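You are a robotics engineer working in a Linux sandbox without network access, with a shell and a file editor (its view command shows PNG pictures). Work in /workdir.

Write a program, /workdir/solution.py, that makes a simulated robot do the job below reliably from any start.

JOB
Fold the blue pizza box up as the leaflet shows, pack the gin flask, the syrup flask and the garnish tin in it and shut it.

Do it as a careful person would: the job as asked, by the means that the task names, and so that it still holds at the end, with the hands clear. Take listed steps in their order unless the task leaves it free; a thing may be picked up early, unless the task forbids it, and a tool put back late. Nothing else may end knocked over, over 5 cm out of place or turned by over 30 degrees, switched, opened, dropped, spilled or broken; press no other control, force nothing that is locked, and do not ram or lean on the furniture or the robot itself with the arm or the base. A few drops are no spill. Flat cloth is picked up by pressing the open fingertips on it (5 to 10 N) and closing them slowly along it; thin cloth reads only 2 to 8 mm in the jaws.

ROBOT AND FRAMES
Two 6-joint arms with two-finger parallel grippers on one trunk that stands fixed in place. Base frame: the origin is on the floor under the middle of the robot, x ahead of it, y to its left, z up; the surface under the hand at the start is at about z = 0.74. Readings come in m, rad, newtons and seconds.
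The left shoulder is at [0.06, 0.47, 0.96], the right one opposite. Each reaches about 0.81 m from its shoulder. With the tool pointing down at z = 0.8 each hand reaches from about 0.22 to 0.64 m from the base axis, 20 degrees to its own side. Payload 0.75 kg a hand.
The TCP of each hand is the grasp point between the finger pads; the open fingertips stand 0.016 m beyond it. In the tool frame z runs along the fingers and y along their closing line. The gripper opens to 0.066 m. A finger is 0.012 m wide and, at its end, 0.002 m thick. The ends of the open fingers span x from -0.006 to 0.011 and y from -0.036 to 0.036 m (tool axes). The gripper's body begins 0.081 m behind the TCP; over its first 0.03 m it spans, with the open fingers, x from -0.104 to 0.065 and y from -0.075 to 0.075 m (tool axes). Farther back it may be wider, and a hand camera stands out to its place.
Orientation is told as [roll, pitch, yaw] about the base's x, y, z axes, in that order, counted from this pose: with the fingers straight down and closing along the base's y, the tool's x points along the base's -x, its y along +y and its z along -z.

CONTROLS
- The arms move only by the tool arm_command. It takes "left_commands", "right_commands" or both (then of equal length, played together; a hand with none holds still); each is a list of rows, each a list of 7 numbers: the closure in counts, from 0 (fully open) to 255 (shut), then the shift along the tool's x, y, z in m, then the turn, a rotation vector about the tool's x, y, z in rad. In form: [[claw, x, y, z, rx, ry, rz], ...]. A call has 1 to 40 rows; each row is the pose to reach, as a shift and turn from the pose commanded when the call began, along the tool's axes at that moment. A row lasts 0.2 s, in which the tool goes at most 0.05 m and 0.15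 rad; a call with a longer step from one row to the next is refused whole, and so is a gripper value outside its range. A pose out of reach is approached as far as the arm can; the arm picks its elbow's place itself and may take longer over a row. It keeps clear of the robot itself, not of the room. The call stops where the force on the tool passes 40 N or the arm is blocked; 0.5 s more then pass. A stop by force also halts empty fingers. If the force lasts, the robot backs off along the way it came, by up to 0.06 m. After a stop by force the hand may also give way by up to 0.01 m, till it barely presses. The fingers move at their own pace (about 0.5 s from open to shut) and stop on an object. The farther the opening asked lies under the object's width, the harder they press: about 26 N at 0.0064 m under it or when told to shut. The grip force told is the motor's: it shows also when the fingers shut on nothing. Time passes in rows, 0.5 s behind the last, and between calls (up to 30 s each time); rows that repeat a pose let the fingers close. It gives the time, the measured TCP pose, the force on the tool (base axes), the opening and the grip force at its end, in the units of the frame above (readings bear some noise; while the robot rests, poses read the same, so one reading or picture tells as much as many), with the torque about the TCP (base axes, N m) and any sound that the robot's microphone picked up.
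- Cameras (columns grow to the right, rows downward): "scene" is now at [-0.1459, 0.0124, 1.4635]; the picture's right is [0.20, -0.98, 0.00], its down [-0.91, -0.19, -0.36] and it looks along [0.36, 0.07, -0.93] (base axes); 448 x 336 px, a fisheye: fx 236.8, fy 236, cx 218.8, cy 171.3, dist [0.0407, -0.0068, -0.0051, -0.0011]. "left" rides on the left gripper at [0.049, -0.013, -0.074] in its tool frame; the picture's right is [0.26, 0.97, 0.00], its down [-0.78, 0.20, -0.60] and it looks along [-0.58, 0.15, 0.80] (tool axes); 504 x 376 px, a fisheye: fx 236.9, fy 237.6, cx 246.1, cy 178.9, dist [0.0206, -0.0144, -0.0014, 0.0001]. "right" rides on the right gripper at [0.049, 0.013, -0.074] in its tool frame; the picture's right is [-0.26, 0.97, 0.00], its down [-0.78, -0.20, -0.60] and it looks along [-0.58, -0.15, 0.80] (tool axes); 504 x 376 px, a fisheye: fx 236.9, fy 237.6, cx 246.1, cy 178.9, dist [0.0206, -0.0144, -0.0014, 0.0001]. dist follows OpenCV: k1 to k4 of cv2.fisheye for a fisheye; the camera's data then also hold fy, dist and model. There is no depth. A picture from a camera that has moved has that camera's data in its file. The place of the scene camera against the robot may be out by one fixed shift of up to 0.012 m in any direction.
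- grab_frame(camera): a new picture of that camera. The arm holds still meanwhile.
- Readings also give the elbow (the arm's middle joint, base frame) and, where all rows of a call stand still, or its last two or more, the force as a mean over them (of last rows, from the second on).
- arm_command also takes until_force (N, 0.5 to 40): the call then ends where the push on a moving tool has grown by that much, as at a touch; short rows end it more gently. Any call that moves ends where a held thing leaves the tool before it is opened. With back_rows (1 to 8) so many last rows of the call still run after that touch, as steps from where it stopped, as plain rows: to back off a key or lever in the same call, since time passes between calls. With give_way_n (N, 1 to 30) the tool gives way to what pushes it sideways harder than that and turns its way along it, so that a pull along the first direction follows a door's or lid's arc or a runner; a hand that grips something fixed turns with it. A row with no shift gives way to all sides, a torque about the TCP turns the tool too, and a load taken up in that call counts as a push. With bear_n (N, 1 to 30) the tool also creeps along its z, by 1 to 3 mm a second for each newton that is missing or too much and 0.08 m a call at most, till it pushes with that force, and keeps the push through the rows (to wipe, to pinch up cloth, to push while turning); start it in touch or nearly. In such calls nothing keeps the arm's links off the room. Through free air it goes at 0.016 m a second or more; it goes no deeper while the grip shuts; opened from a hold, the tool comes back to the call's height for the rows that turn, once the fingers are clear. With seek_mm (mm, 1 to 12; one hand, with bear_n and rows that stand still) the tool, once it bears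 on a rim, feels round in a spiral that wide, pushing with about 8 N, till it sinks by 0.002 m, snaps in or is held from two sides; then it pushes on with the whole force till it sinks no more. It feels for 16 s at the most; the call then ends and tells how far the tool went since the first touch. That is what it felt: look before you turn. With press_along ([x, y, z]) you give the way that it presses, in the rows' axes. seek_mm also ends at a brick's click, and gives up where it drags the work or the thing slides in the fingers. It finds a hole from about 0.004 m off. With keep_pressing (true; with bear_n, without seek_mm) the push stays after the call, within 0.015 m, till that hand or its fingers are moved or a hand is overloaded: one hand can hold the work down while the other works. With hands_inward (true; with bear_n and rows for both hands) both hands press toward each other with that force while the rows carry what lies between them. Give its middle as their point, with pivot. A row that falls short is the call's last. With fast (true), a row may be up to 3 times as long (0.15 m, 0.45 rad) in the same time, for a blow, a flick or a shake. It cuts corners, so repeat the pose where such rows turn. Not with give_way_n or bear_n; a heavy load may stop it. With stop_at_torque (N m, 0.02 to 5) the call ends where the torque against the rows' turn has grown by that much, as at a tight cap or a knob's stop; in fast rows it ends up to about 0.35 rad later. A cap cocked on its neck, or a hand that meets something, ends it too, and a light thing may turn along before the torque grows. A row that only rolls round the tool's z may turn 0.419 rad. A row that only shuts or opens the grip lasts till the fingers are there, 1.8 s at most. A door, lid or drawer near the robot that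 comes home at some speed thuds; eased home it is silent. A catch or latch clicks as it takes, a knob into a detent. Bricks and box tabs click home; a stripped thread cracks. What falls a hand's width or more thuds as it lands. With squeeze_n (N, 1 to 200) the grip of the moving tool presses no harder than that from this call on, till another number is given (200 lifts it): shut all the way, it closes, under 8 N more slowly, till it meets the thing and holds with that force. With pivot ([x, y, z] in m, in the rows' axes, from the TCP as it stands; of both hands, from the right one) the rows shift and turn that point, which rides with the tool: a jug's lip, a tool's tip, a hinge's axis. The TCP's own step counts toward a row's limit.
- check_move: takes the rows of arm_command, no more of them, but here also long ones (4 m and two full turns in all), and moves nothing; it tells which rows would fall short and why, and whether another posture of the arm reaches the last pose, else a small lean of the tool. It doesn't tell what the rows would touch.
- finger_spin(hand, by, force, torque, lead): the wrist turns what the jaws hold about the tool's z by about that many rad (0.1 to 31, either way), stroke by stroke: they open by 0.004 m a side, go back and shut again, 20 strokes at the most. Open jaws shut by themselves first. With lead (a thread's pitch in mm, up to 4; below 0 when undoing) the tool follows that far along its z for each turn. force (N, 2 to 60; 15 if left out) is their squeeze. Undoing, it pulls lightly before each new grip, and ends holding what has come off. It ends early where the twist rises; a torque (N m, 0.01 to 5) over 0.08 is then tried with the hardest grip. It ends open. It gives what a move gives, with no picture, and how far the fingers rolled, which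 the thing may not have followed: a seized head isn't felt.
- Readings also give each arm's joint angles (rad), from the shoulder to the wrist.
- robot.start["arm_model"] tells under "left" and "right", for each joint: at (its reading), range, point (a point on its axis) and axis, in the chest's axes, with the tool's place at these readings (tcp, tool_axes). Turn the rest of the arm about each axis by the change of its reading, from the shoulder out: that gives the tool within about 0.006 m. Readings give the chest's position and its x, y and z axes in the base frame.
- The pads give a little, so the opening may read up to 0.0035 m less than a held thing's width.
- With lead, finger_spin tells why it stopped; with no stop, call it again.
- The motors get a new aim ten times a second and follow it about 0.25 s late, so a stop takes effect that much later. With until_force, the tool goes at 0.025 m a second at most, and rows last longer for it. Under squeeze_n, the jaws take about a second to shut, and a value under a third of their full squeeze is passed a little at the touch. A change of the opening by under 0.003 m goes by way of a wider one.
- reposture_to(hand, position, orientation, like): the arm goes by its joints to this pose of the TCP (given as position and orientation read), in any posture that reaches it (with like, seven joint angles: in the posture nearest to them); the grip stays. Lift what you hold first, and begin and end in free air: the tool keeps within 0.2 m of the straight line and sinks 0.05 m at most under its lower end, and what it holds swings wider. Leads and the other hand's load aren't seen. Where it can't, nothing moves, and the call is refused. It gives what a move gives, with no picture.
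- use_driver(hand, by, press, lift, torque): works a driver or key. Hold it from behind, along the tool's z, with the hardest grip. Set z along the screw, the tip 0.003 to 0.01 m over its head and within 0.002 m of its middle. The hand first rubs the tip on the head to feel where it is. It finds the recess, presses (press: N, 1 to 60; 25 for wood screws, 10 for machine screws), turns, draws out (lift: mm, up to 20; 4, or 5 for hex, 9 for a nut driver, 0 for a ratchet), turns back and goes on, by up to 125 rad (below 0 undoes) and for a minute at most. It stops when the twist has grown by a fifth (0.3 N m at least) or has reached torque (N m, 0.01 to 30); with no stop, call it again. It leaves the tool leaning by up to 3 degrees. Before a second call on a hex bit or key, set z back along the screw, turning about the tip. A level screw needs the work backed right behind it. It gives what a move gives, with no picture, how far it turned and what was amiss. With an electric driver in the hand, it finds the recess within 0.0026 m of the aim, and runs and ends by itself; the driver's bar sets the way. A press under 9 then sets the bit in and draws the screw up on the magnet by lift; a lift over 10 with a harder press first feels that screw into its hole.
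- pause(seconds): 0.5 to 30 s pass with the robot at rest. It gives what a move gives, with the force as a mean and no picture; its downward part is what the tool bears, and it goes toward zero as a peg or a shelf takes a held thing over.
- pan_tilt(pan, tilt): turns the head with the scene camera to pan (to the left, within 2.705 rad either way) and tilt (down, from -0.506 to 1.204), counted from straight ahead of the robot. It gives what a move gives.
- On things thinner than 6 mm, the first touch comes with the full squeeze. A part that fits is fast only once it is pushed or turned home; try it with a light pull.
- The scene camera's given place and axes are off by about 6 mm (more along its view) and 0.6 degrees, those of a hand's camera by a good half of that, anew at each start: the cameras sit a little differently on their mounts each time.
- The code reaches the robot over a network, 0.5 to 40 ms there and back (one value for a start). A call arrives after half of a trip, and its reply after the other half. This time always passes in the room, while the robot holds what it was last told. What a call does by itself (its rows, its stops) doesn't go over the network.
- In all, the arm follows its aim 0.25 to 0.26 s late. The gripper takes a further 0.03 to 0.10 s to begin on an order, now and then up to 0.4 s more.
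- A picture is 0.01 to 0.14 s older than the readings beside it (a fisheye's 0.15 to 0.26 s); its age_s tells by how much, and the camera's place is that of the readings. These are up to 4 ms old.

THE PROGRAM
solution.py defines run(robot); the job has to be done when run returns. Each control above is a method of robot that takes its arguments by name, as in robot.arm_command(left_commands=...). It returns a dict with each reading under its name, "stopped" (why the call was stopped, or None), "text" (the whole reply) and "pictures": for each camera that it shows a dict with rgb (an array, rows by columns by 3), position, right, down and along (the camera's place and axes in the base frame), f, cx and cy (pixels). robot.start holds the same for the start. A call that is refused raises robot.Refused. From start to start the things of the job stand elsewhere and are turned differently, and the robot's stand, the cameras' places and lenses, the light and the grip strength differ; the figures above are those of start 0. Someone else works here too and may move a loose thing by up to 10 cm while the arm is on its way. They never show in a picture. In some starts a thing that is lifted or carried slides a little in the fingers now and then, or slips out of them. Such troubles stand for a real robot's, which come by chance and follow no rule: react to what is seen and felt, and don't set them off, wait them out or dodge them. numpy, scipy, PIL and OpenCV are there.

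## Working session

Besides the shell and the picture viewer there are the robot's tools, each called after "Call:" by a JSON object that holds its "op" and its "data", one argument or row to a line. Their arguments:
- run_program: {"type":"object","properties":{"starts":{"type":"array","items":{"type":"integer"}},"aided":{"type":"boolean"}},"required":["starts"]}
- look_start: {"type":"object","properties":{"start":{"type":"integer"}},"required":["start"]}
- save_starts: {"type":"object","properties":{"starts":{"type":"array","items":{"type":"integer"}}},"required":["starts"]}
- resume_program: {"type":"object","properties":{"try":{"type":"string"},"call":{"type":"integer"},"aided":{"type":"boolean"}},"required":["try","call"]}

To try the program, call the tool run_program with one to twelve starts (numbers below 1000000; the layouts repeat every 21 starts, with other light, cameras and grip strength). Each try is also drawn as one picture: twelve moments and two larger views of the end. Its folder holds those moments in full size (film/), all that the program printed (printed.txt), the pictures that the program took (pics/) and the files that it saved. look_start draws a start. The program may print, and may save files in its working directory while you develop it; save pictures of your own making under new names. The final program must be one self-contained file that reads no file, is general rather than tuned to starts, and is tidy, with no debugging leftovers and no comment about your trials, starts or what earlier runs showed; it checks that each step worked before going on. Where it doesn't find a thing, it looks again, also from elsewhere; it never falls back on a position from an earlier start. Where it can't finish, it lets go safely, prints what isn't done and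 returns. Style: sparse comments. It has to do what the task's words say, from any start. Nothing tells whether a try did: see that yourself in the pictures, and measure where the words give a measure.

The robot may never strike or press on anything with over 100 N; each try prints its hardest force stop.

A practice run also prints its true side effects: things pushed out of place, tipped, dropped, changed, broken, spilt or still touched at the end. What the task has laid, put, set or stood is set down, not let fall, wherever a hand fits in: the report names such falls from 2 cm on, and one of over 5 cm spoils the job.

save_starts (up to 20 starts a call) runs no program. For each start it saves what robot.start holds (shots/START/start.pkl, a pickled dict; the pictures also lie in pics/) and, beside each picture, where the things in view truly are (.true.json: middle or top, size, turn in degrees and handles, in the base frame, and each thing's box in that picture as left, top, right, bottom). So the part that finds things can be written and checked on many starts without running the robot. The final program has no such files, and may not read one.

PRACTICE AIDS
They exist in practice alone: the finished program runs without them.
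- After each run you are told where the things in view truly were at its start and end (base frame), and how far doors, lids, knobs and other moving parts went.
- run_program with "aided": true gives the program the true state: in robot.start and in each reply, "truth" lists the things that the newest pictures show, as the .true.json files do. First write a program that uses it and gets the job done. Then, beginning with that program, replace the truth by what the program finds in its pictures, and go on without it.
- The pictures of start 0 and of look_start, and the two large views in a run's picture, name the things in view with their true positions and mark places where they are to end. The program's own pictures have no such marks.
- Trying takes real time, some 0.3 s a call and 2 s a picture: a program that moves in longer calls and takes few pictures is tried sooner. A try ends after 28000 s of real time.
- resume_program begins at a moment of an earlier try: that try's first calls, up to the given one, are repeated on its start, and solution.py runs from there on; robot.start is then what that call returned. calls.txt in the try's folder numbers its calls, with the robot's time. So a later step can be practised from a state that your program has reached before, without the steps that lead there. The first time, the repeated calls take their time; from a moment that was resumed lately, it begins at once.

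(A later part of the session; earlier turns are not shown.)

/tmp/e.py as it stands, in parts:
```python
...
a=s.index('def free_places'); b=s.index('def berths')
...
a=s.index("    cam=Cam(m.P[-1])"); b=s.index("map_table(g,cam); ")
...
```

Call:
{"op": "run_program", "data": {
  "starts": [1008,1013,1016,1018,1019,1022,1027,1028]
}}

```text
start 1008: the program ran to its end; ended at 1089 s after 558 calls; force stops 0; side effects: none; picture: runs/088_start1008/film.png
truly, at the start (base frame, m): blue pizza box middle [0.417, -0.132, 0.741], turned 143.0 degrees; gin flask middle [0.437, 0.146, 0.751], turned 98.0 degrees; blue pizza box inside top [0.416, -0.133, 0.743], turned 143.0 degrees; syrup flask middle [0.529, 0.156, 0.751], turned -178.0 degrees; garnish tin middle [0.31, 0.158, 0.752], turned 1.0 degrees; blue pizza box back wall middle [0.344, -0.23, 0.741], turned to -0.0 degrees (shut 90.0, open 0.0); blue pizza box left back ear middle [0.438, -0.3, 0.741], turned to 0.0 degrees (shut 90.0, open 0.0); blue pizza box left side middle [0.511, -0.202, 0.741], turned to 0.0 degrees (shut 90.0, open 0.0); blue pizza box right back ear middle [0.251, -0.159, 0.741], turned to 0.0 degrees (shut 90.0, open 0.0); blue pizza box right side middle [0.324, -0.062, 0.741], turned to 0.0 degrees (shut 90.0, open 0.0); blue pizza box lid middle [0.274, -0.323, 0.741], turned to -0.0 degrees (shut 90.0, open 0.0); blue pizza box left lid wing middle [0.357, -0.39, 0.741], turned to 0.0 degrees (shut 90.0, open 0.0); blue pizza box front wall middle [0.491, -0.034, 0.741], turned to -0.0 degrees (shut 90.0, open 0.0); blue pizza box right front ear middle [0.397, 0.036, 0.741], turned to -0.0 degrees (shut 90.0, open 0.0); blue pizza box left front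 ear middle [0.584, -0.104, 0.741], turned to -0.0 degrees (shut 90.0, open 0.0); blue pizza box wall top middle [0.508, -0.011, 0.741], turned to -0.0 degrees (shut 90.0, open 0.0)
truly, at the end (base frame, m): blue pizza box middle [0.353, -0.032, 0.741], turned -179.0 degrees; blue pizza box inside top [0.353, -0.034, 0.743], turned -179.0 degrees; blue pizza box wall top middle [0.352, 0.061, 0.793], turned to 81.7 degrees (shut 90.0, open 0.0); blue pizza box front wall middle [0.352, 0.065, 0.767], turned to 89.5 degrees (shut 90.0, open 0.0); blue pizza box inner wall middle [0.352, 0.057, 0.768], turned to 97.4 degrees (shut 90.0, open 0.0); blue pizza box back wall middle [0.354, -0.129, 0.767], turned to 90.5 degrees (shut 90.0, open 0.0)
truly, parts that move: blue pizza box back wall turns from 90 (shut) to 0 (open) degrees: -0 at the start, -2.6 to 90.6 on the way, 90.5 at the end; blue pizza box left back ear turns from 90 (shut) to 0 (open) degrees: 0 at the start, -75.5 to 155.5 on the way, 92.5 at the end; blue pizza box left side turns from 90 (shut) to 0 (open) degrees: 0 at the start, 0 to 160.1 on the way, 90.5 at the end; blue pizza box right back ear turns from 90 (shut) to 0 (open) degrees: 0 at the start, -70.8 to 154.2 on the way, 91.7 at the end; blue pizza box right side turns from 90 (shut) to 0 (open) degrees: 0 at the start, 0 to 158.7 on the way, 90.7 at the end; blue pizza box lid turns from 90 (shut) to 0 (open) degrees: -0 at the start, -2.6 to 91.6 on the way, 91.6 at the end; blue pizza box left lid wing turns from 90 (shut) to 0 (open) degrees: 0 at the start, 0 to 115.8 on the way, 88 at the end; blue pizza box front wall turns from 90 (shut) to 0 (open) degrees: -0 at the start, -3.1 to 90.5 on the way, 89.5 at the end
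The box is folded, packed and shut.

start 1013: the program ran to its end; ended at 1158 s after 620 calls; force stops 3, the hardest at 40 N; side effects: none; picture: runs/088_start1013/film.png
truly, at the start (base frame, m): blue pizza box middle [0.405, -0.28, 0.741], turned 159.0 degrees; gin flask middle [0.436, 0.019, 0.751], turned 70.0 degrees; blue pizza box inside top [0.405, -0.282, 0.743], turned 159.0 degrees; syrup flask middle [0.577, 0.044, 0.751], turned -108.0 degrees; garnish tin middle [0.573, -0.047, 0.752], turned -20.0 degrees; blue pizza box right front ear middle [0.339, -0.125, 0.741], turned to -0.0 degrees (shut 90.0, open 0.0); blue pizza box inner wall middle [0.468, -0.112, 0.741], turned to 0.0 degrees (shut 90.0, open 0.0); blue pizza box wall top middle [0.458, -0.139, 0.741], turned to -0.0 degrees (shut 90.0, open 0.0); blue pizza box left back ear middle [0.472, -0.435, 0.741], turned to 0.0 degrees (shut 90.0, open 0.0); blue pizza box back wall middle [0.362, -0.395, 0.741], turned to -0.0 degrees (shut 90.0, open 0.0); blue pizza box front wall middle [0.448, -0.166, 0.741], turned to -0.0 degrees (shut 90.0, open 0.0); blue pizza box left side middle [0.515, -0.322, 0.741], turned to 0.0 degrees (shut 90.0, open 0.0); leaflet middle [0.701, -0.413, 0.873], turned -90.0 degrees; blue pizza box left lid wing middle [0.42, -0.545, 0.741], turned to 0.0 degrees (shut 90.0, open 0.0); blue pizza box lid middle [0.321, -0.504, 0.741], turned to 0.0 degrees (shut 90.0, open 0.0); blue pizza box right side middle [0.295, -0.239, 0.741], turned to 0.0 degrees (shut 90.0, open 0.0)
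truly, at the end (base frame, m): blue pizza box middle [0.357, -0.024, 0.741], turned 179.0 degrees; blue pizza box inside top [0.357, -0.026, 0.743], turned 179.0 degrees; blue pizza box wall top middle [0.358, 0.069, 0.793], turned to 78.9 degrees (shut 90.0, open 0.0); blue pizza box front wall middle [0.359, 0.073, 0.767], turned to 89.6 degrees (shut 90.0, open 0.0); blue pizza box inner wall middle [0.358, 0.066, 0.769], turned to 100.1 degrees (shut 90.0, open 0.0); siphon spout middle [0.542, 0.33, 0.778], turned -90.0 degrees; blue pizza box lid middle [0.357, -0.029, 0.789], turned to 91.6 degrees (shut 90.0, open 0.0); blue pizza box right lid wing middle [0.269, -0.025, 0.769], turned to 88.0 degrees (shut 90.0, open 0.0); blue pizza box right side middle [0.266, -0.023, 0.767], turned to 90.3 degrees (shut 90.0, open 0.0)
truly, parts that move: blue pizza box right front ear turns from 90 (shut) to 0 (open) degrees: -0 at the start, -75.2 to 139.2 on the way, 89.6 at the end; blue pizza box inner wall turns from 90 (shut) to 0 (open) degrees: 0 at the start, -0.3 to 109.9 on the way, 100.1 at the end; blue pizza box wall top turns from 90 (shut) to 0 (open) degrees: -0 at the start, -0.3 to 98.4 on the way, 78.9 at the end; blue pizza box left back ear turns from 90 (shut) to 0 (open) degrees: 0 at the start, -53.2 to 152.3 on the way, 90.8 at the end; blue pizza box back wall turns from 90 (shut) to 0 (open) degrees: -0 at the start, -2.7 to 90.5 on the way, 90.4 at the end; blue pizza box front wall turns from 90 (shut) to 0 (open) degrees: -0 at the start, -3.7 to 90.5 on the way, 89.6 at the end; blue pizza box left side turns from 90 (shut) to 0 (open) degrees: 0 at the start, 0 to 153.2 on the way, 91.2 at the end; blue pizza box left lid wing turns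 from 90 (shut) to 0 (open) degrees: 0 at the start, 0 to 118.4 on the way, 88.1 at the end
The box is folded, packed and shut.

start 1016: the program ran to its end; ended at 1029 s after 545 calls; force stops 0; side effects: none; picture: runs/088_start1016/film.png
truly, at the start (base frame, m): blue pizza box middle [0.457, -0.306, 0.741], turned 170.0 degrees; gin flask middle [0.511, -0.029, 0.751], turned 49.0 degrees; blue pizza box inside top [0.457, -0.307, 0.743], turned 170.0 degrees; syrup flask middle [0.479, 0.099, 0.751], turned 2.0 degrees; garnish tin middle [0.308, -0.048, 0.752], turned -178.0 degrees; blue pizza box right side middle [0.342, -0.285, 0.741], turned to 0.0 degrees (shut 90.0, open 0.0); blue pizza box front wall middle [0.479, -0.185, 0.741], turned to -0.0 degrees (shut 90.0, open 0.0); blue pizza box right front ear middle [0.364, -0.164, 0.741], turned to -0.0 degrees (shut 90.0, open 0.0); blue pizza box back wall middle [0.435, -0.426, 0.741], turned to -0.0 degrees (shut 90.0, open 0.0); blue pizza box right back ear middle [0.32, -0.404, 0.741], turned to 0.0 degrees (shut 90.0, open 0.0); blue pizza box wall top middle [0.484, -0.157, 0.741], turned to -0.0 degrees (shut 90.0, open 0.0); blue pizza box left side middle [0.572, -0.327, 0.741], turned to 0.0 degrees (shut 90.0, open 0.0); blue pizza box inner wall middle [0.489, -0.129, 0.741], turned to 0.0 degrees (shut 90.0, open 0.0); blue pizza box left front ear middle [0.594, -0.206, 0.741], turned to -0.0 degrees (shut 90.0, open 0.0); blue pizza box left back ear middle [0.55, -0.446, 0.741], turned to 0.0 degrees (shut 90.0, open 0.0); blue pizza box lid middle [0.414, -0.541, 0.741], turned to 0.0 degrees (shut 90.0, open 0.0)
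truly, at the end (base frame, m): blue pizza box middle [0.361, -0.032, 0.741], turned -180.0 degrees; blue pizza box inside top [0.361, -0.034, 0.743], turned -180.0 degrees; blue pizza box wall top middle [0.36, 0.061, 0.793], turned to 81.1 degrees (shut 90.0, open 0.0); blue pizza box front wall middle [0.36, 0.065, 0.767], turned to 89.5 degrees (shut 90.0, open 0.0); blue pizza box inner wall middle [0.36, 0.058, 0.768], turned to 98.0 degrees (shut 90.0, open 0.0); siphon spout middle [0.542, 0.33, 0.778], turned -90.0 degrees; blue pizza box back wall middle [0.362, -0.129, 0.767], turned to 90.5 degrees (shut 90.0, open 0.0)
truly, parts that move: blue pizza box right side turns from 90 (shut) to 0 (open) degrees: 0 at the start, 0 to 156.4 on the way, 89.7 at the end; blue pizza box front wall turns from 90 (shut) to 0 (open) degrees: -0 at the start, -3.1 to 90.5 on the way, 89.5 at the end; blue pizza box right front ear turns from 90 (shut) to 0 (open) degrees: -0 at the start, -64.2 to 142.8 on the way, 89.6 at the end; blue pizza box back wall turns from 90 (shut) to 0 (open) degrees: -0 at the start, -2.6 to 90.5 on the way, 90.5 at the end; blue pizza box right back ear turns from 90 (shut) to 0 (open) degrees: 0 at the start, -64.2 to 154.7 on the way, 91.9 at the end; blue pizza box wall top turns from 90 (shut) to 0 (open) degrees: -0 at the start, -0.2 to 98.5 on the way, 81.1 at the end; blue pizza box left side turns from 90 (shut) to 0 (open) degrees: 0 at the start, 0 to 160 on the way, 89.9 at the end; blue pizza box inner wall turns from 90 (shut) to 0 (open) degrees: 0 at the start, 0 to 105.4 on the way, 98 at the end
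The box is folded, packed and shut.

start 1018: the program ran to its end; ended at 1091 s after 574 calls; force stops 2, the hardest at 43 N; side effects: none; picture: runs/088_start1018/film.png
truly, at the start (base frame, m): blue pizza box middle [0.33, -0.143, 0.741], turned 174.0 degrees; gin flask middle [0.379, 0.106, 0.751], turned 73.0 degrees; blue pizza box inside top [0.329, -0.145, 0.743], turned 174.0 degrees; syrup flask middle [0.369, 0.23, 0.751], turned 65.0 degrees; garnish tin middle [0.486, 0.151, 0.752], turned -104.0 degrees; blue pizza box back wall middle [0.318, -0.265, 0.741], turned to -0.0 degrees (shut 90.0, open 0.0); blue pizza box right side middle [0.213, -0.132, 0.741], turned to 0.0 degrees (shut 90.0, open 0.0); blue pizza box inner wall middle [0.347, 0.036, 0.741], turned to 0.0 degrees (shut 90.0, open 0.0); blue pizza box left side middle [0.446, -0.154, 0.741], turned to 0.0 degrees (shut 90.0, open 0.0); blue pizza box front wall middle [0.341, -0.021, 0.741], turned to -0.0 degrees (shut 90.0, open 0.0); blue pizza box right back ear middle [0.201, -0.253, 0.741], turned to 0.0 degrees (shut 90.0, open 0.0); blue pizza box wall top middle [0.344, 0.007, 0.741], turned to -0.0 degrees (shut 90.0, open 0.0); blue pizza box left back ear middle [0.434, -0.276, 0.741], turned to 0.0 degrees (shut 90.0, open 0.0); blue pizza box right front ear middle [0.225, -0.01, 0.741], turned to -0.0 degrees (shut 90.0, open 0.0); blue pizza box left front ear middle [0.458, -0.033, 0.741], turned to -0.0 degrees (shut 90.0, open 0.0); blue pizza box lid middle [0.307, -0.381, 0.741], turned to 0.0 degrees (shut 90.0, open 0.0)
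truly, at the end (base frame, m): blue pizza box middle [0.357, -0.038, 0.741], turned -179.0 degrees; blue pizza box inside top [0.357, -0.04, 0.743], turned -179.0 degrees; blue pizza box wall top middle [0.356, 0.055, 0.793], turned to 81.6 degrees (shut 90.0, open 0.0); blue pizza box front wall middle [0.356, 0.059, 0.767], turned to 89.5 degrees (shut 90.0, open 0.0); blue pizza box inner wall middle [0.356, 0.052, 0.768], turned to 97.5 degrees (shut 90.0, open 0.0); blue pizza box back wall middle [0.358, -0.135, 0.767], turned to 90.5 degrees (shut 90.0, open 0.0)
truly, parts that move: blue pizza box back wall turns from 90 (shut) to 0 (open) degrees: -0 at the start, -2.6 to 90.6 on the way, 90.5 at the end; blue pizza box right side turns from 90 (shut) to 0 (open) degrees: 0 at the start, 0 to 158.5 on the way, 90.8 at the end; blue pizza box inner wall turns from 90 (shut) to 0 (open) degrees: 0 at the start, 0 to 109.7 on the way, 97.5 at the end; blue pizza box left side turns from 90 (shut) to 0 (open) degrees: 0 at the start, 0 to 159.9 on the way, 90.8 at the end; blue pizza box front wall turns from 90 (shut) to 0 (open) degrees: -0 at the start, -4.4 to 90.6 on the way, 89.5 at the end; blue pizza box right back ear turns from 90 (shut) to 0 (open) degrees: 0 at the start, -70.2 to 155.4 on the way, 92.4 at the end; blue pizza box wall top turns from 90 (shut) to 0 (open) degrees: -0 at the start, -0.1 to 98.5 on the way, 81.6 at the end; blue pizza box left back ear turns from 90 (shut) to 0 (open) degrees: 0 at the start, -75.5 to 154.9 on the way, 92.2 at the end
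The box is folded, packed and shut.

start 1019: the program ran to its end; ended at 1055 s after 553 calls; force stops 0; side effects: none; picture: runs/088_start1019/film.png
truly, at the start (base frame, m): blue pizza box middle [0.444, -0.298, 0.741], turned 177.0 degrees; gin flask middle [0.377, 0.082, 0.751], turned 84.0 degrees; blue pizza box inside top [0.444, -0.3, 0.743], turned 177.0 degrees; syrup flask middle [0.424, -0.012, 0.751], turned -96.0 degrees; garnish tin middle [0.594, 0.079, 0.752], turned 70.0 degrees; blue pizza box right side middle [0.327, -0.292, 0.741], turned to 0.0 degrees (shut 90.0, open 0.0); blue pizza box right back ear middle [0.321, -0.414, 0.741], turned to 0.0 degrees (shut 90.0, open 0.0); blue pizza box back wall middle [0.438, -0.42, 0.741], turned to -0.0 degrees (shut 90.0, open 0.0); blue pizza box right front ear middle [0.333, -0.17, 0.741], turned to -0.0 degrees (shut 90.0, open 0.0); blue pizza box inner wall middle [0.453, -0.119, 0.741], turned to 0.0 degrees (shut 90.0, open 0.0); blue pizza box front wall middle [0.45, -0.176, 0.741], turned to -0.0 degrees (shut 90.0, open 0.0); blue pizza box wall top middle [0.452, -0.147, 0.741], turned to -0.0 degrees (shut 90.0, open 0.0); blue pizza box right lid wing middle [0.325, -0.535, 0.741], turned to 0.0 degrees (shut 90.0, open 0.0); blue pizza box left side middle [0.561, -0.304, 0.741], turned to 0.0 degrees (shut 90.0, open 0.0); blue pizza box lid middle [0.432, -0.537, 0.741], turned to 0.0 degrees (shut 90.0, open 0.0); blue pizza box left back ear middle [0.555, -0.426, 0.741], turned to 0.0 degrees (shut 90.0, open 0.0)
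truly, at the end (base frame, m): blue pizza box middle [0.359, -0.042, 0.741], turned 176.0 degrees; blue pizza box inside top [0.359, -0.043, 0.743], turned 176.0 degrees; blue pizza box wall top middle [0.365, 0.052, 0.793], turned to 82.5 degrees (shut 90.0, open 0.0); blue pizza box front wall middle [0.365, 0.055, 0.767], turned to 89.5 degrees (shut 90.0, open 0.0); blue pizza box inner wall middle [0.365, 0.048, 0.768], turned to 96.6 degrees (shut 90.0, open 0.0); blue pizza box back wall middle [0.353, -0.138, 0.767], turned to 90.5 degrees (shut 90.0, open 0.0); riser tube middle [0.59, 0.43, 0.831], turned -90.0 degrees
truly, parts that move: blue pizza box right side turns from 90 (shut) to 0 (open) degrees: 0 at the start, 0 to 157.2 on the way, 89.9 at the end; blue pizza box right back ear turns from 90 (shut) to 0 (open) degrees: 0 at the start, -66 to 154.5 on the way, 91.9 at the end; blue pizza box back wall turns from 90 (shut) to 0 (open) degrees: -0 at the start, -2.4 to 90.6 on the way, 90.5 at the end; blue pizza box right front ear turns from 90 (shut) to 0 (open) degrees: -0 at the start, -66 to 144.4 on the way, 89.6 at the end; blue pizza box inner wall turns from 90 (shut) to 0 (open) degrees: 0 at the start, 0 to 110.2 on the way, 96.6 at the end; blue pizza box front wall turns from 90 (shut) to 0 (open) degrees: -0 at the start, -3.8 to 90.6 on the way, 89.5 at the end; blue pizza box wall top turns from 90 (shut) to 0 (open) degrees: -0 at the start, -0.2 to 98.2 on the way, 82.5 at the end; blue pizza box right lid wing turns from 90 (shut) to 0 (open) degrees: 0 at the start, 0 to 108.3 on the way, 88 at the end
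The box is folded, packed and shut.

start 1022: the program ran to its end; ended at 1010 s after 517 calls; force stops 1, the hardest at 40 N; side effects: none; picture: runs/088_start1022/film.png
truly, at the start (base frame, m): blue pizza box middle [0.26, -0.151, 0.741], turned -179.0 degrees; gin flask middle [0.426, 0.145, 0.751], turned 151.0 degrees; blue pizza box inside top [0.26, -0.153, 0.743], turned -179.0 degrees; syrup flask middle [0.318, 0.132, 0.751], turned -113.0 degrees; garnish tin middle [0.373, 0.241, 0.752], turned 81.0 degrees; blue pizza box left side middle [0.377, -0.149, 0.741], turned to 0.0 degrees (shut 90.0, open 0.0); siphon spout middle [0.442, 0.43, 0.778], turned -90.0 degrees; blue pizza box left front ear middle [0.375, -0.027, 0.741], turned to -0.0 degrees (shut 90.0, open 0.0); blue pizza box front wall middle [0.258, -0.029, 0.741], turned to -0.0 degrees (shut 90.0, open 0.0); blue pizza box left back ear middle [0.379, -0.271, 0.741], turned to 0.0 degrees (shut 90.0, open 0.0); blue pizza box back wall middle [0.262, -0.274, 0.741], turned to -0.0 degrees (shut 90.0, open 0.0); blue pizza box wall top middle [0.257, 0.0, 0.741], turned to -0.0 degrees (shut 90.0, open 0.0); blue pizza box inner wall middle [0.257, 0.028, 0.741], turned to 0.0 degrees (shut 90.0, open 0.0); riser tube middle [0.44, 0.53, 0.831], turned -90.0 degrees; soda charger middle [0.44, 0.48, 0.778], turned -90.0 degrees; charger holder middle [0.57, 0.405, 0.777], turned -90.0 degrees
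truly, at the end (base frame, m): blue pizza box middle [0.358, -0.033, 0.741], turned 180.0 degrees; blue pizza box inside top [0.358, -0.034, 0.743], turned 180.0 degrees; blue pizza box wall top middle [0.359, 0.061, 0.793], turned to 81.8 degrees (shut 90.0, open 0.0); siphon spout middle [0.442, 0.43, 0.778], turned -90.0 degrees; riser tube middle [0.44, 0.53, 0.831], turned -90.0 degrees; blue pizza box front wall middle [0.359, 0.064, 0.767], turned to 89.5 degrees (shut 90.0, open 0.0); blue pizza box inner wall middle [0.359, 0.057, 0.768], turned to 97.3 degrees (shut 90.0, open 0.0); soda charger middle [0.44, 0.48, 0.778], turned -90.0 degrees; drying block middle [0.44, 0.48, 0.76], turned -90.0 degrees; blue pizza box back wall middle [0.357, -0.129, 0.767], turned to 90.5 degrees (shut 90.0, open 0.0)
truly, parts that move: blue pizza box left side turns from 90 (shut) to 0 (open) degrees: 0 at the start, -0.1 to 159.8 on the way, 90.9 at the end; blue pizza box left front ear turns from 90 (shut) to 0 (open) degrees: -0 at the start, -74.4 to 144 on the way, 89.6 at the end; blue pizza box front wall turns from 90 (shut) to 0 (open) degrees: -0 at the start, -3.1 to 90.6 on the way, 89.5 at the end; blue pizza box left back ear turns from 90 (shut) to 0 (open) degrees: 0 at the start, -74.4 to 155 on the way, 92.1 at the end; blue pizza box back wall turns from 90 (shut) to 0 (open) degrees: -0 at the start, -2.5 to 90.6 on the way, 90.5 at the end; blue pizza box wall top turns from 90 (shut) to 0 (open) degrees: -0 at the start, -0.3 to 98.3 on the way, 81.8 at the end; blue pizza box inner wall turns from 90 (shut) to 0 (open) degrees: 0 at the start, 0 to 109.8 on the way, 97.3 at the end; blue pizza box left lid wing turns from 90 (shut) to 0 (open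) degrees: 0 at the start, 0 to 120.2 on the way, 88.1 at the end
The box is folded, packed and shut.

start 1027: the program ran to its end; ended at 1021 s after 534 calls; force stops 1, the hardest at 40 N; side effects: none; picture: runs/088_start1027/film.png
truly, at the start (base frame, m): blue pizza box middle [0.441, -0.203, 0.741], turned -168.0 degrees; gin flask middle [0.455, 0.112, 0.751], turned -111.0 degrees; blue pizza box inside top [0.442, -0.204, 0.743], turned -168.0 degrees; syrup flask middle [0.427, 0.247, 0.751], turned -171.0 degrees; garnish tin middle [0.605, 0.12, 0.752], turned -20.0 degrees; blue pizza box front wall middle [0.417, -0.083, 0.741], turned to -0.0 degrees (shut 90.0, open 0.0); blue pizza box wall top middle [0.411, -0.055, 0.741], turned to -0.0 degrees (shut 90.0, open 0.0); blue pizza box right front ear middle [0.302, -0.107, 0.741], turned to -0.0 degrees (shut 90.0, open 0.0); blue pizza box right side middle [0.327, -0.227, 0.741], turned to 0.0 degrees (shut 90.0, open 0.0); blue pizza box inner wall middle [0.405, -0.027, 0.741], turned to 0.0 degrees (shut 90.0, open 0.0); blue pizza box left front ear middle [0.531, -0.059, 0.741], turned to -0.0 degrees (shut 90.0, open 0.0); blue pizza box left side middle [0.556, -0.179, 0.741], turned to 0.0 degrees (shut 90.0, open 0.0); blue pizza box back wall middle [0.466, -0.322, 0.741], turned to -0.0 degrees (shut 90.0, open 0.0); blue pizza box right back ear middle [0.352, -0.346, 0.741], turned to 0.0 degrees (shut 90.0, open 0.0); blue pizza box left back ear middle [0.581, -0.298, 0.741], turned to 0.0 degrees (shut 90.0, open 0.0); leaflet middle [0.74, -0.197, 0.873], turned -93.0 degrees
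truly, at the end (base frame, m): blue pizza box middle [0.362, -0.032, 0.741], turned -178.0 degrees; blue pizza box inside top [0.362, -0.034, 0.743], turned -178.0 degrees; blue pizza box wall top middle [0.359, 0.061, 0.793], turned to 81.5 degrees (shut 90.0, open 0.0); blue pizza box front wall middle [0.359, 0.064, 0.767], turned to 89.5 degrees (shut 90.0, open 0.0); blue pizza box inner wall middle [0.359, 0.057, 0.768], turned to 97.6 degrees (shut 90.0, open 0.0); blue pizza box back wall middle [0.366, -0.129, 0.767], turned to 90.5 degrees (shut 90.0, open 0.0)
truly, parts that move: blue pizza box front wall turns from 90 (shut) to 0 (open) degrees: -0 at the start, -4.7 to 90.5 on the way, 89.5 at the end; blue pizza box wall top turns from 90 (shut) to 0 (open) degrees: -0 at the start, -0.3 to 98 on the way, 81.5 at the end; blue pizza box right front ear turns from 90 (shut) to 0 (open) degrees: -0 at the start, -62.5 to 144.9 on the way, 89.6 at the end; blue pizza box right side turns from 90 (shut) to 0 (open) degrees: 0 at the start, 0 to 156.1 on the way, 90.5 at the end; blue pizza box inner wall turns from 90 (shut) to 0 (open) degrees: 0 at the start, 0 to 110.2 on the way, 97.6 at the end; blue pizza box left front ear turns from 90 (shut) to 0 (open) degrees: -0 at the start, -73.1 to 143.6 on the way, 89.6 at the end; blue pizza box left side turns from 90 (shut) to 0 (open) degrees: 0 at the start, 0 to 159.1 on the way, 90.2 at the end; blue pizza box back wall turns from 90 (shut) to 0 (open) degrees: -0 at the start, -2.6 to 90.6 on the way, 90.5 at the end
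The box is folded, packed and shut.

start 1028: the program ran to its end; ended at 1369 s after 766 calls; force stops 0; side effects: none; picture: runs/088_start1028/film.png
truly, at the start (base frame, m): blue pizza box middle [0.388, -0.287, 0.741], turned -159.0 degrees; gin flask middle [0.371, -0.018, 0.751], turned 178.0 degrees; blue pizza box inside top [0.389, -0.288, 0.743], turned -159.0 degrees; syrup flask middle [0.513, -0.073, 0.751], turned -35.0 degrees; garnish tin middle [0.614, -0.066, 0.752], turned -57.0 degrees; blue pizza box inner wall middle [0.324, -0.119, 0.741], turned to 0.0 degrees (shut 90.0, open 0.0); blue pizza box wall top middle [0.334, -0.146, 0.741], turned to -0.0 degrees (shut 90.0, open 0.0); blue pizza box left front ear middle [0.454, -0.131, 0.741], turned to -0.0 degrees (shut 90.0, open 0.0); blue pizza box front wall middle [0.345, -0.173, 0.741], turned to -0.0 degrees (shut 90.0, open 0.0); blue pizza box back wall middle [0.432, -0.401, 0.741], turned to -0.0 degrees (shut 90.0, open 0.0); blue pizza box right front ear middle [0.235, -0.214, 0.741], turned to -0.0 degrees (shut 90.0, open 0.0); blue pizza box right back ear middle [0.323, -0.442, 0.741], turned to 0.0 degrees (shut 90.0, open 0.0); blue pizza box right side middle [0.279, -0.329, 0.741], turned to 0.0 degrees (shut 90.0, open 0.0); blue pizza box left back ear middle [0.541, -0.359, 0.741], turned to 0.0 degrees (shut 90.0, open 0.0); blue pizza box lid middle [0.474, -0.51, 0.741], turned to 0.0 degrees (shut 90.0, open 0.0); blue pizza box left side middle [0.498, -0.245, 0.741], turned to 0.0 degrees (shut 90.0, open 0.0)
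truly, at the end (base frame, m): blue pizza box middle [0.36, -0.031, 0.741], turned -179.0 degrees; blue pizza box inside top [0.36, -0.033, 0.743], turned -179.0 degrees; blue pizza box wall top middle [0.359, 0.062, 0.793], turned to 82.0 degrees (shut 90.0, open 0.0); riser tube middle [0.54, 0.38, 0.831], turned -90.0 degrees; blue pizza box front wall middle [0.359, 0.066, 0.767], turned to 89.5 degrees (shut 90.0, open 0.0); blue pizza box inner wall middle [0.359, 0.059, 0.768], turned to 97.1 degrees (shut 90.0, open 0.0); siphon spout middle [0.542, 0.28, 0.778], turned -90.0 degrees; soda charger middle [0.54, 0.33, 0.778], turned -90.0 degrees; blue pizza box back wall middle [0.362, -0.127, 0.767], turned to 90.5 degrees (shut 90.0, open 0.0)
truly, parts that move: blue pizza box inner wall turns from 90 (shut) to 0 (open) degrees: 0 at the start, 0 to 109 on the way, 97.1 at the end; blue pizza box wall top turns from 90 (shut) to 0 (open) degrees: -0 at the start, -0.1 to 98.5 on the way, 82 at the end; blue pizza box left front ear turns from 90 (shut) to 0 (open) degrees: -0 at the start, -72.9 to 136.8 on the way, 89.6 at the end; blue pizza box front wall turns from 90 (shut) to 0 (open) degrees: -0 at the start, -4.5 to 90.5 on the way, 89.5 at the end; blue pizza box back wall turns from 90 (shut) to 0 (open) degrees: -0 at the start, -2.7 to 90.6 on the way, 90.5 at the end; blue pizza box right front ear turns from 90 (shut) to 0 (open) degrees: -0 at the start, -68.8 to 143 on the way, 89.6 at the end; blue pizza box right back ear turns from 90 (shut) to 0 (open) degrees: 0 at the start, -68.7 to 154.9 on the way, 92 at the end; blue pizza box right side turns from 90 (shut) to 0 (open) degrees: 0 at the start, 0 to 158.1 on the way, 90.6 at the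 end
The box is folded, packed and shut.
```

```bash
cd /workdir; ls runs/088_start1013 runs/088_start1013/film; ls runs/088_start1013/pics | tail -12; head -c 700 runs/088_start1013/calls.txt; echo; tail -n 5 runs/088_start1013/calls.txt | cut -c1-250; grep -il "thud\|stop" runs/088*/calls.txt
```

```text
runs/088_start1013:
calls.txt
film
film.png
pics
printed.txt
solution.py

runs/088_start1013/film:
00_0s.png
01_30s.png
02_83s.png
03_149s.png
04_211s.png
05_329s.png
06_458s.png
07_581s.png
08_668s.png
09_829s.png
10_976s.png
11_1158s.png
625_left.json
625_left.png
631_left.json
631_left.png
643_left.json
643_left.png
657_left.json
657_left.png
665_left.json
665_left.png
674_left.json
674_left.png
1 3.6 s arm_command
2 6.3 s arm_command
3 6.3 s grab_frame
4 6.4 s grab_frame
5 7.7 s pan_tilt
6 8.7 s pause
7 8.7 s grab_frame
8 13.3 s arm_command
9 14.3 s pause
10 14.3 s grab_frame
11 18.6 s arm_command
12 18.6 s grab_frame
13 18.7 s grab_frame
14 19.0 s grab_frame
15 24.6 s arm_command
16 25.6 s pause
17 25.6 s grab_frame
18 27.2 s arm_command
19 28.0 s arm_command
20 28.7 s arm_command
21 29.6 s arm_command
22 31.4 s arm_command
23 32.9 s arm_command
24 34.2 s arm_command
25 36.6 s arm_command
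26 37.3 s arm_command
27 38.0 s arm_command
28 40.0 s arm_command
29 42.1 s arm_command
30 44.3 s arm_command
31 45.3 s pause
32 45.3 s grab_frame
33 48.7 s arm_command
34 49.7 s pause
35 49.7 s 
616 1145.2 s arm_command
617 1146.2 s pause
618 1146.3 s grab_frame
619 1152.8 s arm_command
620 1158.1 s arm_command
```

```bash
cd /workdir && cat > ends.py <<'E'
import sys,glob,cv2,numpy as np
rows=[]
for d in sorted(glob.glob('runs/%s*'%sys.argv[1])):
    L=sorted(glob.glob(d+'/pics/*_left.png'),key=lambda p:int(p.split('/')[-1].split('_')[0]))
    ims=[cv2.resize(cv2.imread(p),(380,284)) for p in (L[-6],L[-1])]
    cv2.putText(ims[0],d[5:],(5,20),0,0.6,(0,255,255),2); rows.append(np.hstack(ims))
while len(rows)%2: rows.append(0*rows[0])
cv2.imwrite('v/a.png',np.vstack([np.hstack(rows[i:i+2]) for i in range(0,len(rows),2)]))
E
python3 ends.py 088
```

```text
(no output)
```

View /workdir/v/a.png

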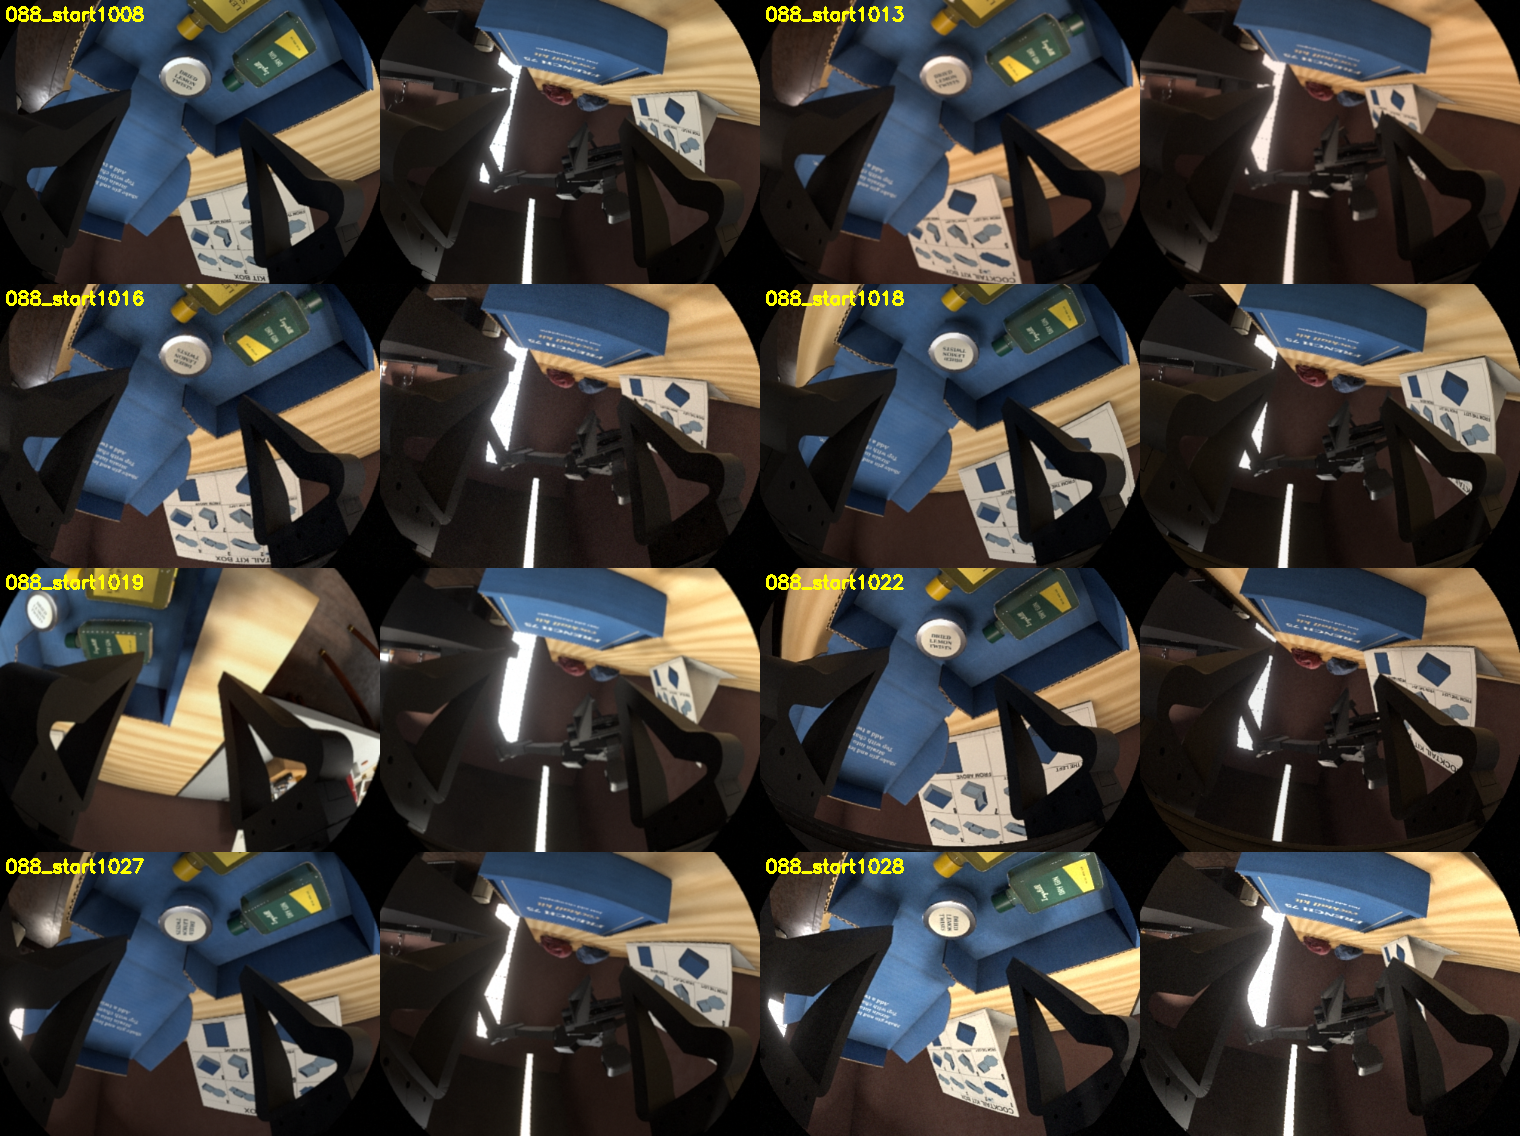

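```bash
cd /workdir && for s in 24 25 38; do echo == $s; grep -E "top=|click|^-- (8|9|14|17) " runs/087_start$s/out.txt | tail -n 22 | sed -E 's/ (box|gin|syr|gar|e..|s.|w.|back|lid|flap)=[^ ]*//g' | cut -c1-130; done
```

```text
== 24
#248 raise_front:267<roll_front:283 l[-15 160 68] o60 f1.0 front=42 top=7 inner=6
#251 raise_front:270<roll_front:283 l[-16 208 101] o28 f0.1 front=44 top=0.8 inner=0.9
#256 roll_front:308 l[-20 105 87] o66 f0.1 front=84 top=3.5 inner=3.0
#257 roll_front:310 l[-22 71 59] o66 f0.2 front=88 top=83 inner=10
#258 squeeze:294<roll_front:316 l[-23 62 56] o39 f0.1 front=90 top=87 inner=6
#259 squeeze:294<roll_front:318 l[-23 63 46] o39 f0.2 top=98 inner=12
#264 squeeze:294<roll_front:326 l[-25 76 12] o18 f14.2 top=79 inner=89
#265 squeeze:294<roll_front:326 l[-24 83 12] o10 f1.2 top=69 inner=109
#266 squeeze:294<roll_front:326 l[-24 86 12] o8 f25.2 top=71
#268 squeeze:294<roll_front:329 l[-24 86 9] o10 f30.1 top=80 inner=100 !heard: click, click
-- 8 click the tabs home: call 278 t 572
-- 9 fold up the back wall: call 278 t 572
#295 fold_back:52 l[-3 91 22] o9 f32.8 top=82 inner=98
-- 14 pack the gin flask: call 376 t 762
-- 17 tuck the wings in: call 435 t 855
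END front=90 top=81 inner=98
== 25
#337 raise_front:267<roll_front:283 l[-14 163 65] o60 f0.5 inner=6 front=43 top=7
#339 raise_front:269<roll_front:283 top=9
#340 raise_front:270<roll_front:283 l[-14 207 100] o27 f0.0 inner=0.9 front=44 top=0.8
#345 roll_front:308 l[-17 109 82] o66 f0.1 inner=2.9 front=82 top=3.3
#346 roll_front:310 l[-17 74 54] o66 f0.9 inner=10 front=90 top=83
#347 squeeze:294<roll_front:316 l[-17 65 51] o39 f0.1 inner=6 top=89
#348 squeeze:294<roll_front:318 l[-17 66 42] o39 f0.0 inner=14 top=98
#353 squeeze:294<roll_front:326 l[-18 81 9] o17 f6.8 inner=94 top=76
#354 squeeze:294<roll_front:326 l[-18 88 8] o13 f0.0 inner=100 top=79 !stopped in row 3 (left hand): the held thing left the tool;
#355 squeeze:294<roll_front:326 l[-18 87 6] o10 f1.2 F[12 -25 -5] r[-9 -16 7] o66 f0.0 top=81 !heard: click, click
#359 roll_front:330 top=83
-- 8 click the tabs home: call 368 t 698
-- 9 fold up the back wall: call 368 t 698
-- 14 pack the gin flask: call 469 t 886
-- 17 tuck the wings in: call 533 t 972
END inner=95 front=90 top=84
== 38
#229 fold_ears:244 r[78 70 30] o4 f32.7 top=1.5
#232 fold_ears:250 r[70 89 28] o20 f0.0 top=0.4
#320 raise_front:267<roll_front:283 l[-10 165 66] o60 f0.5 front=44 top=7 inner=6
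#323 raise_front:270<roll_front:283 l[-9 208 103] o28 f0.1 front=46 top=0.9 inner=1.0
#328 roll_front:308 l[-18 107 81] o66 f0.1 front=85 top=3.4 inner=2.9
#329 roll_front:310 l[-20 76 49] o66 f1.4 front=87 top=89 inner=11
#331 squeeze:294<roll_front:318 l[-22 68 38] o39 f0.0 top=98 inner=14
#337 squeeze:294<roll_front:326 l[-22 83 2] o17 f12.9 top=76 inner=95
#338 squeeze:294<roll_front:326 l[-21 91 2] o13 f0.0 top=79 inner=100 !stopped in row 3 (left hand): the held thing left the tool;
#339 squeeze:294<roll_front:326 l[-21 90 2] o10 f0.6 r[-9 -19 5] o66 f0.1 !heard: click, click
#340 squeeze:294<roll_front:326 l[-22 93 2] o8 f33.3 F[10 -26 -4] top=81
-- 8 click the tabs home: call 352 t 679
-- 9 fold up the back wall: call 352 t 679
#368 fold_back:51 l[8 97 29] o8 f33.5 top=84 inner=97
#389 fold_wing:80 r[90 -242 133] o9 f2.6 top=82 !stopped in row 7 (right hand): the held thing left the tool; the commanded pose i
#429 fold_flap:99 r[4 -269 149] o2 f33.1 top=84
-- 14 pack the gin flask: call 451 t 868
-- 17 tuck the wings in: call 512 t 953
END front=90 top=84 inner=95
```

```bash
cd /workdir && cmp solution.py good/final_088.py && wc -l solution.py && cat main.py && ls runs | tail -12
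```

```text
1891 solution.py


def past(part, least):
    return lambda g: g.angles[part] >= least


def roomy(step):
    """The step, after a look that nothing has come into the box's way."""
    def both(g):
        g.survey()
        make_room(g)
        step(g)
    return both


# Each step: its name, the test that it is done, and the work.
STEPS = [
    ('find the blank', lambda g: g.table is not None, find_things),
    ('lay the blank ready', ready, lambda g: (make_room(g), drag(g))),
    ('fold up the far side', past(FAR, 87), lambda g: (make_room(g), fold_side(g, 1))),
    ('crease the near side', past(NEAR, 10), roomy(lambda g: crack(g, NEAR, NEAR_PLACE, NEAR_PLACE))),
    ('fold up the near side', past(NEAR, 87), lambda g: fold_side(g, -1)),
    ('turn the ears in', lambda g: min(map(g.angles.get, EARS)) > 75, fold_ears),
    ('crease the front wall', past('front', 9), roomy(lambda g: crack(g, 'front', EAR_PLACE, FRONT_PLACE))),
    ('roll the front wall over', rolled, roll_front),
    ('click the tabs home', locked, lambda g: seat_tabs(g) if rolled(g) else roll_front(g)),
    ('fold up the back wall', past('back', 25), fold_back),
    ('fold the far wing', past(('wing', 1), 44), lambda g: fold_wing(g, 1)),
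    ('fold the near wing', past(('wing', -1), 44), lambda g: fold_wing(g, -1)),
    ('fold the flap', past('flap', 55), fold_flap),
    ('set the flap', past('flap', 85), flatten_flap),
    *[('pack the ' + name, functools.partial(packed, name=name), functools.partial(pack, name=name)) for name in ITEMS],
    ('tuck the wings in', tucked, tuck_wings),
    ('shut the lid', lambda g: swing(g) > 173, shut),
]


def attempt(g, done, step):
    """Tries the step till it is seen done, starting afresh from a new look after each mishap."""
    trouble = None
    for _ in range(5):
        try:
            if trouble:
                g.let_go()
                if g.table is not None:
                    g.options.reverse()
                    g.angles.update(g.options[0])
                    g.survey()
                trouble = None
            if not done(g):
                step(g)
            if done(g):
                return None
        except (Failed, g.robot.Refused, ValueError) as error:
            trouble = str(error)
    return trouble or 'it does not stay as it should'


def run(robot):
    g = Job(robot)
    for k, (_, done, step) in enumerate(STEPS):
        trouble = attempt(g, done, step)
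        if trouble:
            with contextlib.suppress(Failed, robot.Refused, ValueError):
                g.let_go()
            print('Not done: %s (%s).' % (', '.join(what for what, _, _ in STEPS[k:]), trouble))
            return
    print('The box is folded, packed and shut.')
087_start33
087_start36
087_start38
087_start39
088_start1008
088_start1013
088_start1016
088_start1018
088_start1019
088_start1022
088_start1027
088_start1028
```

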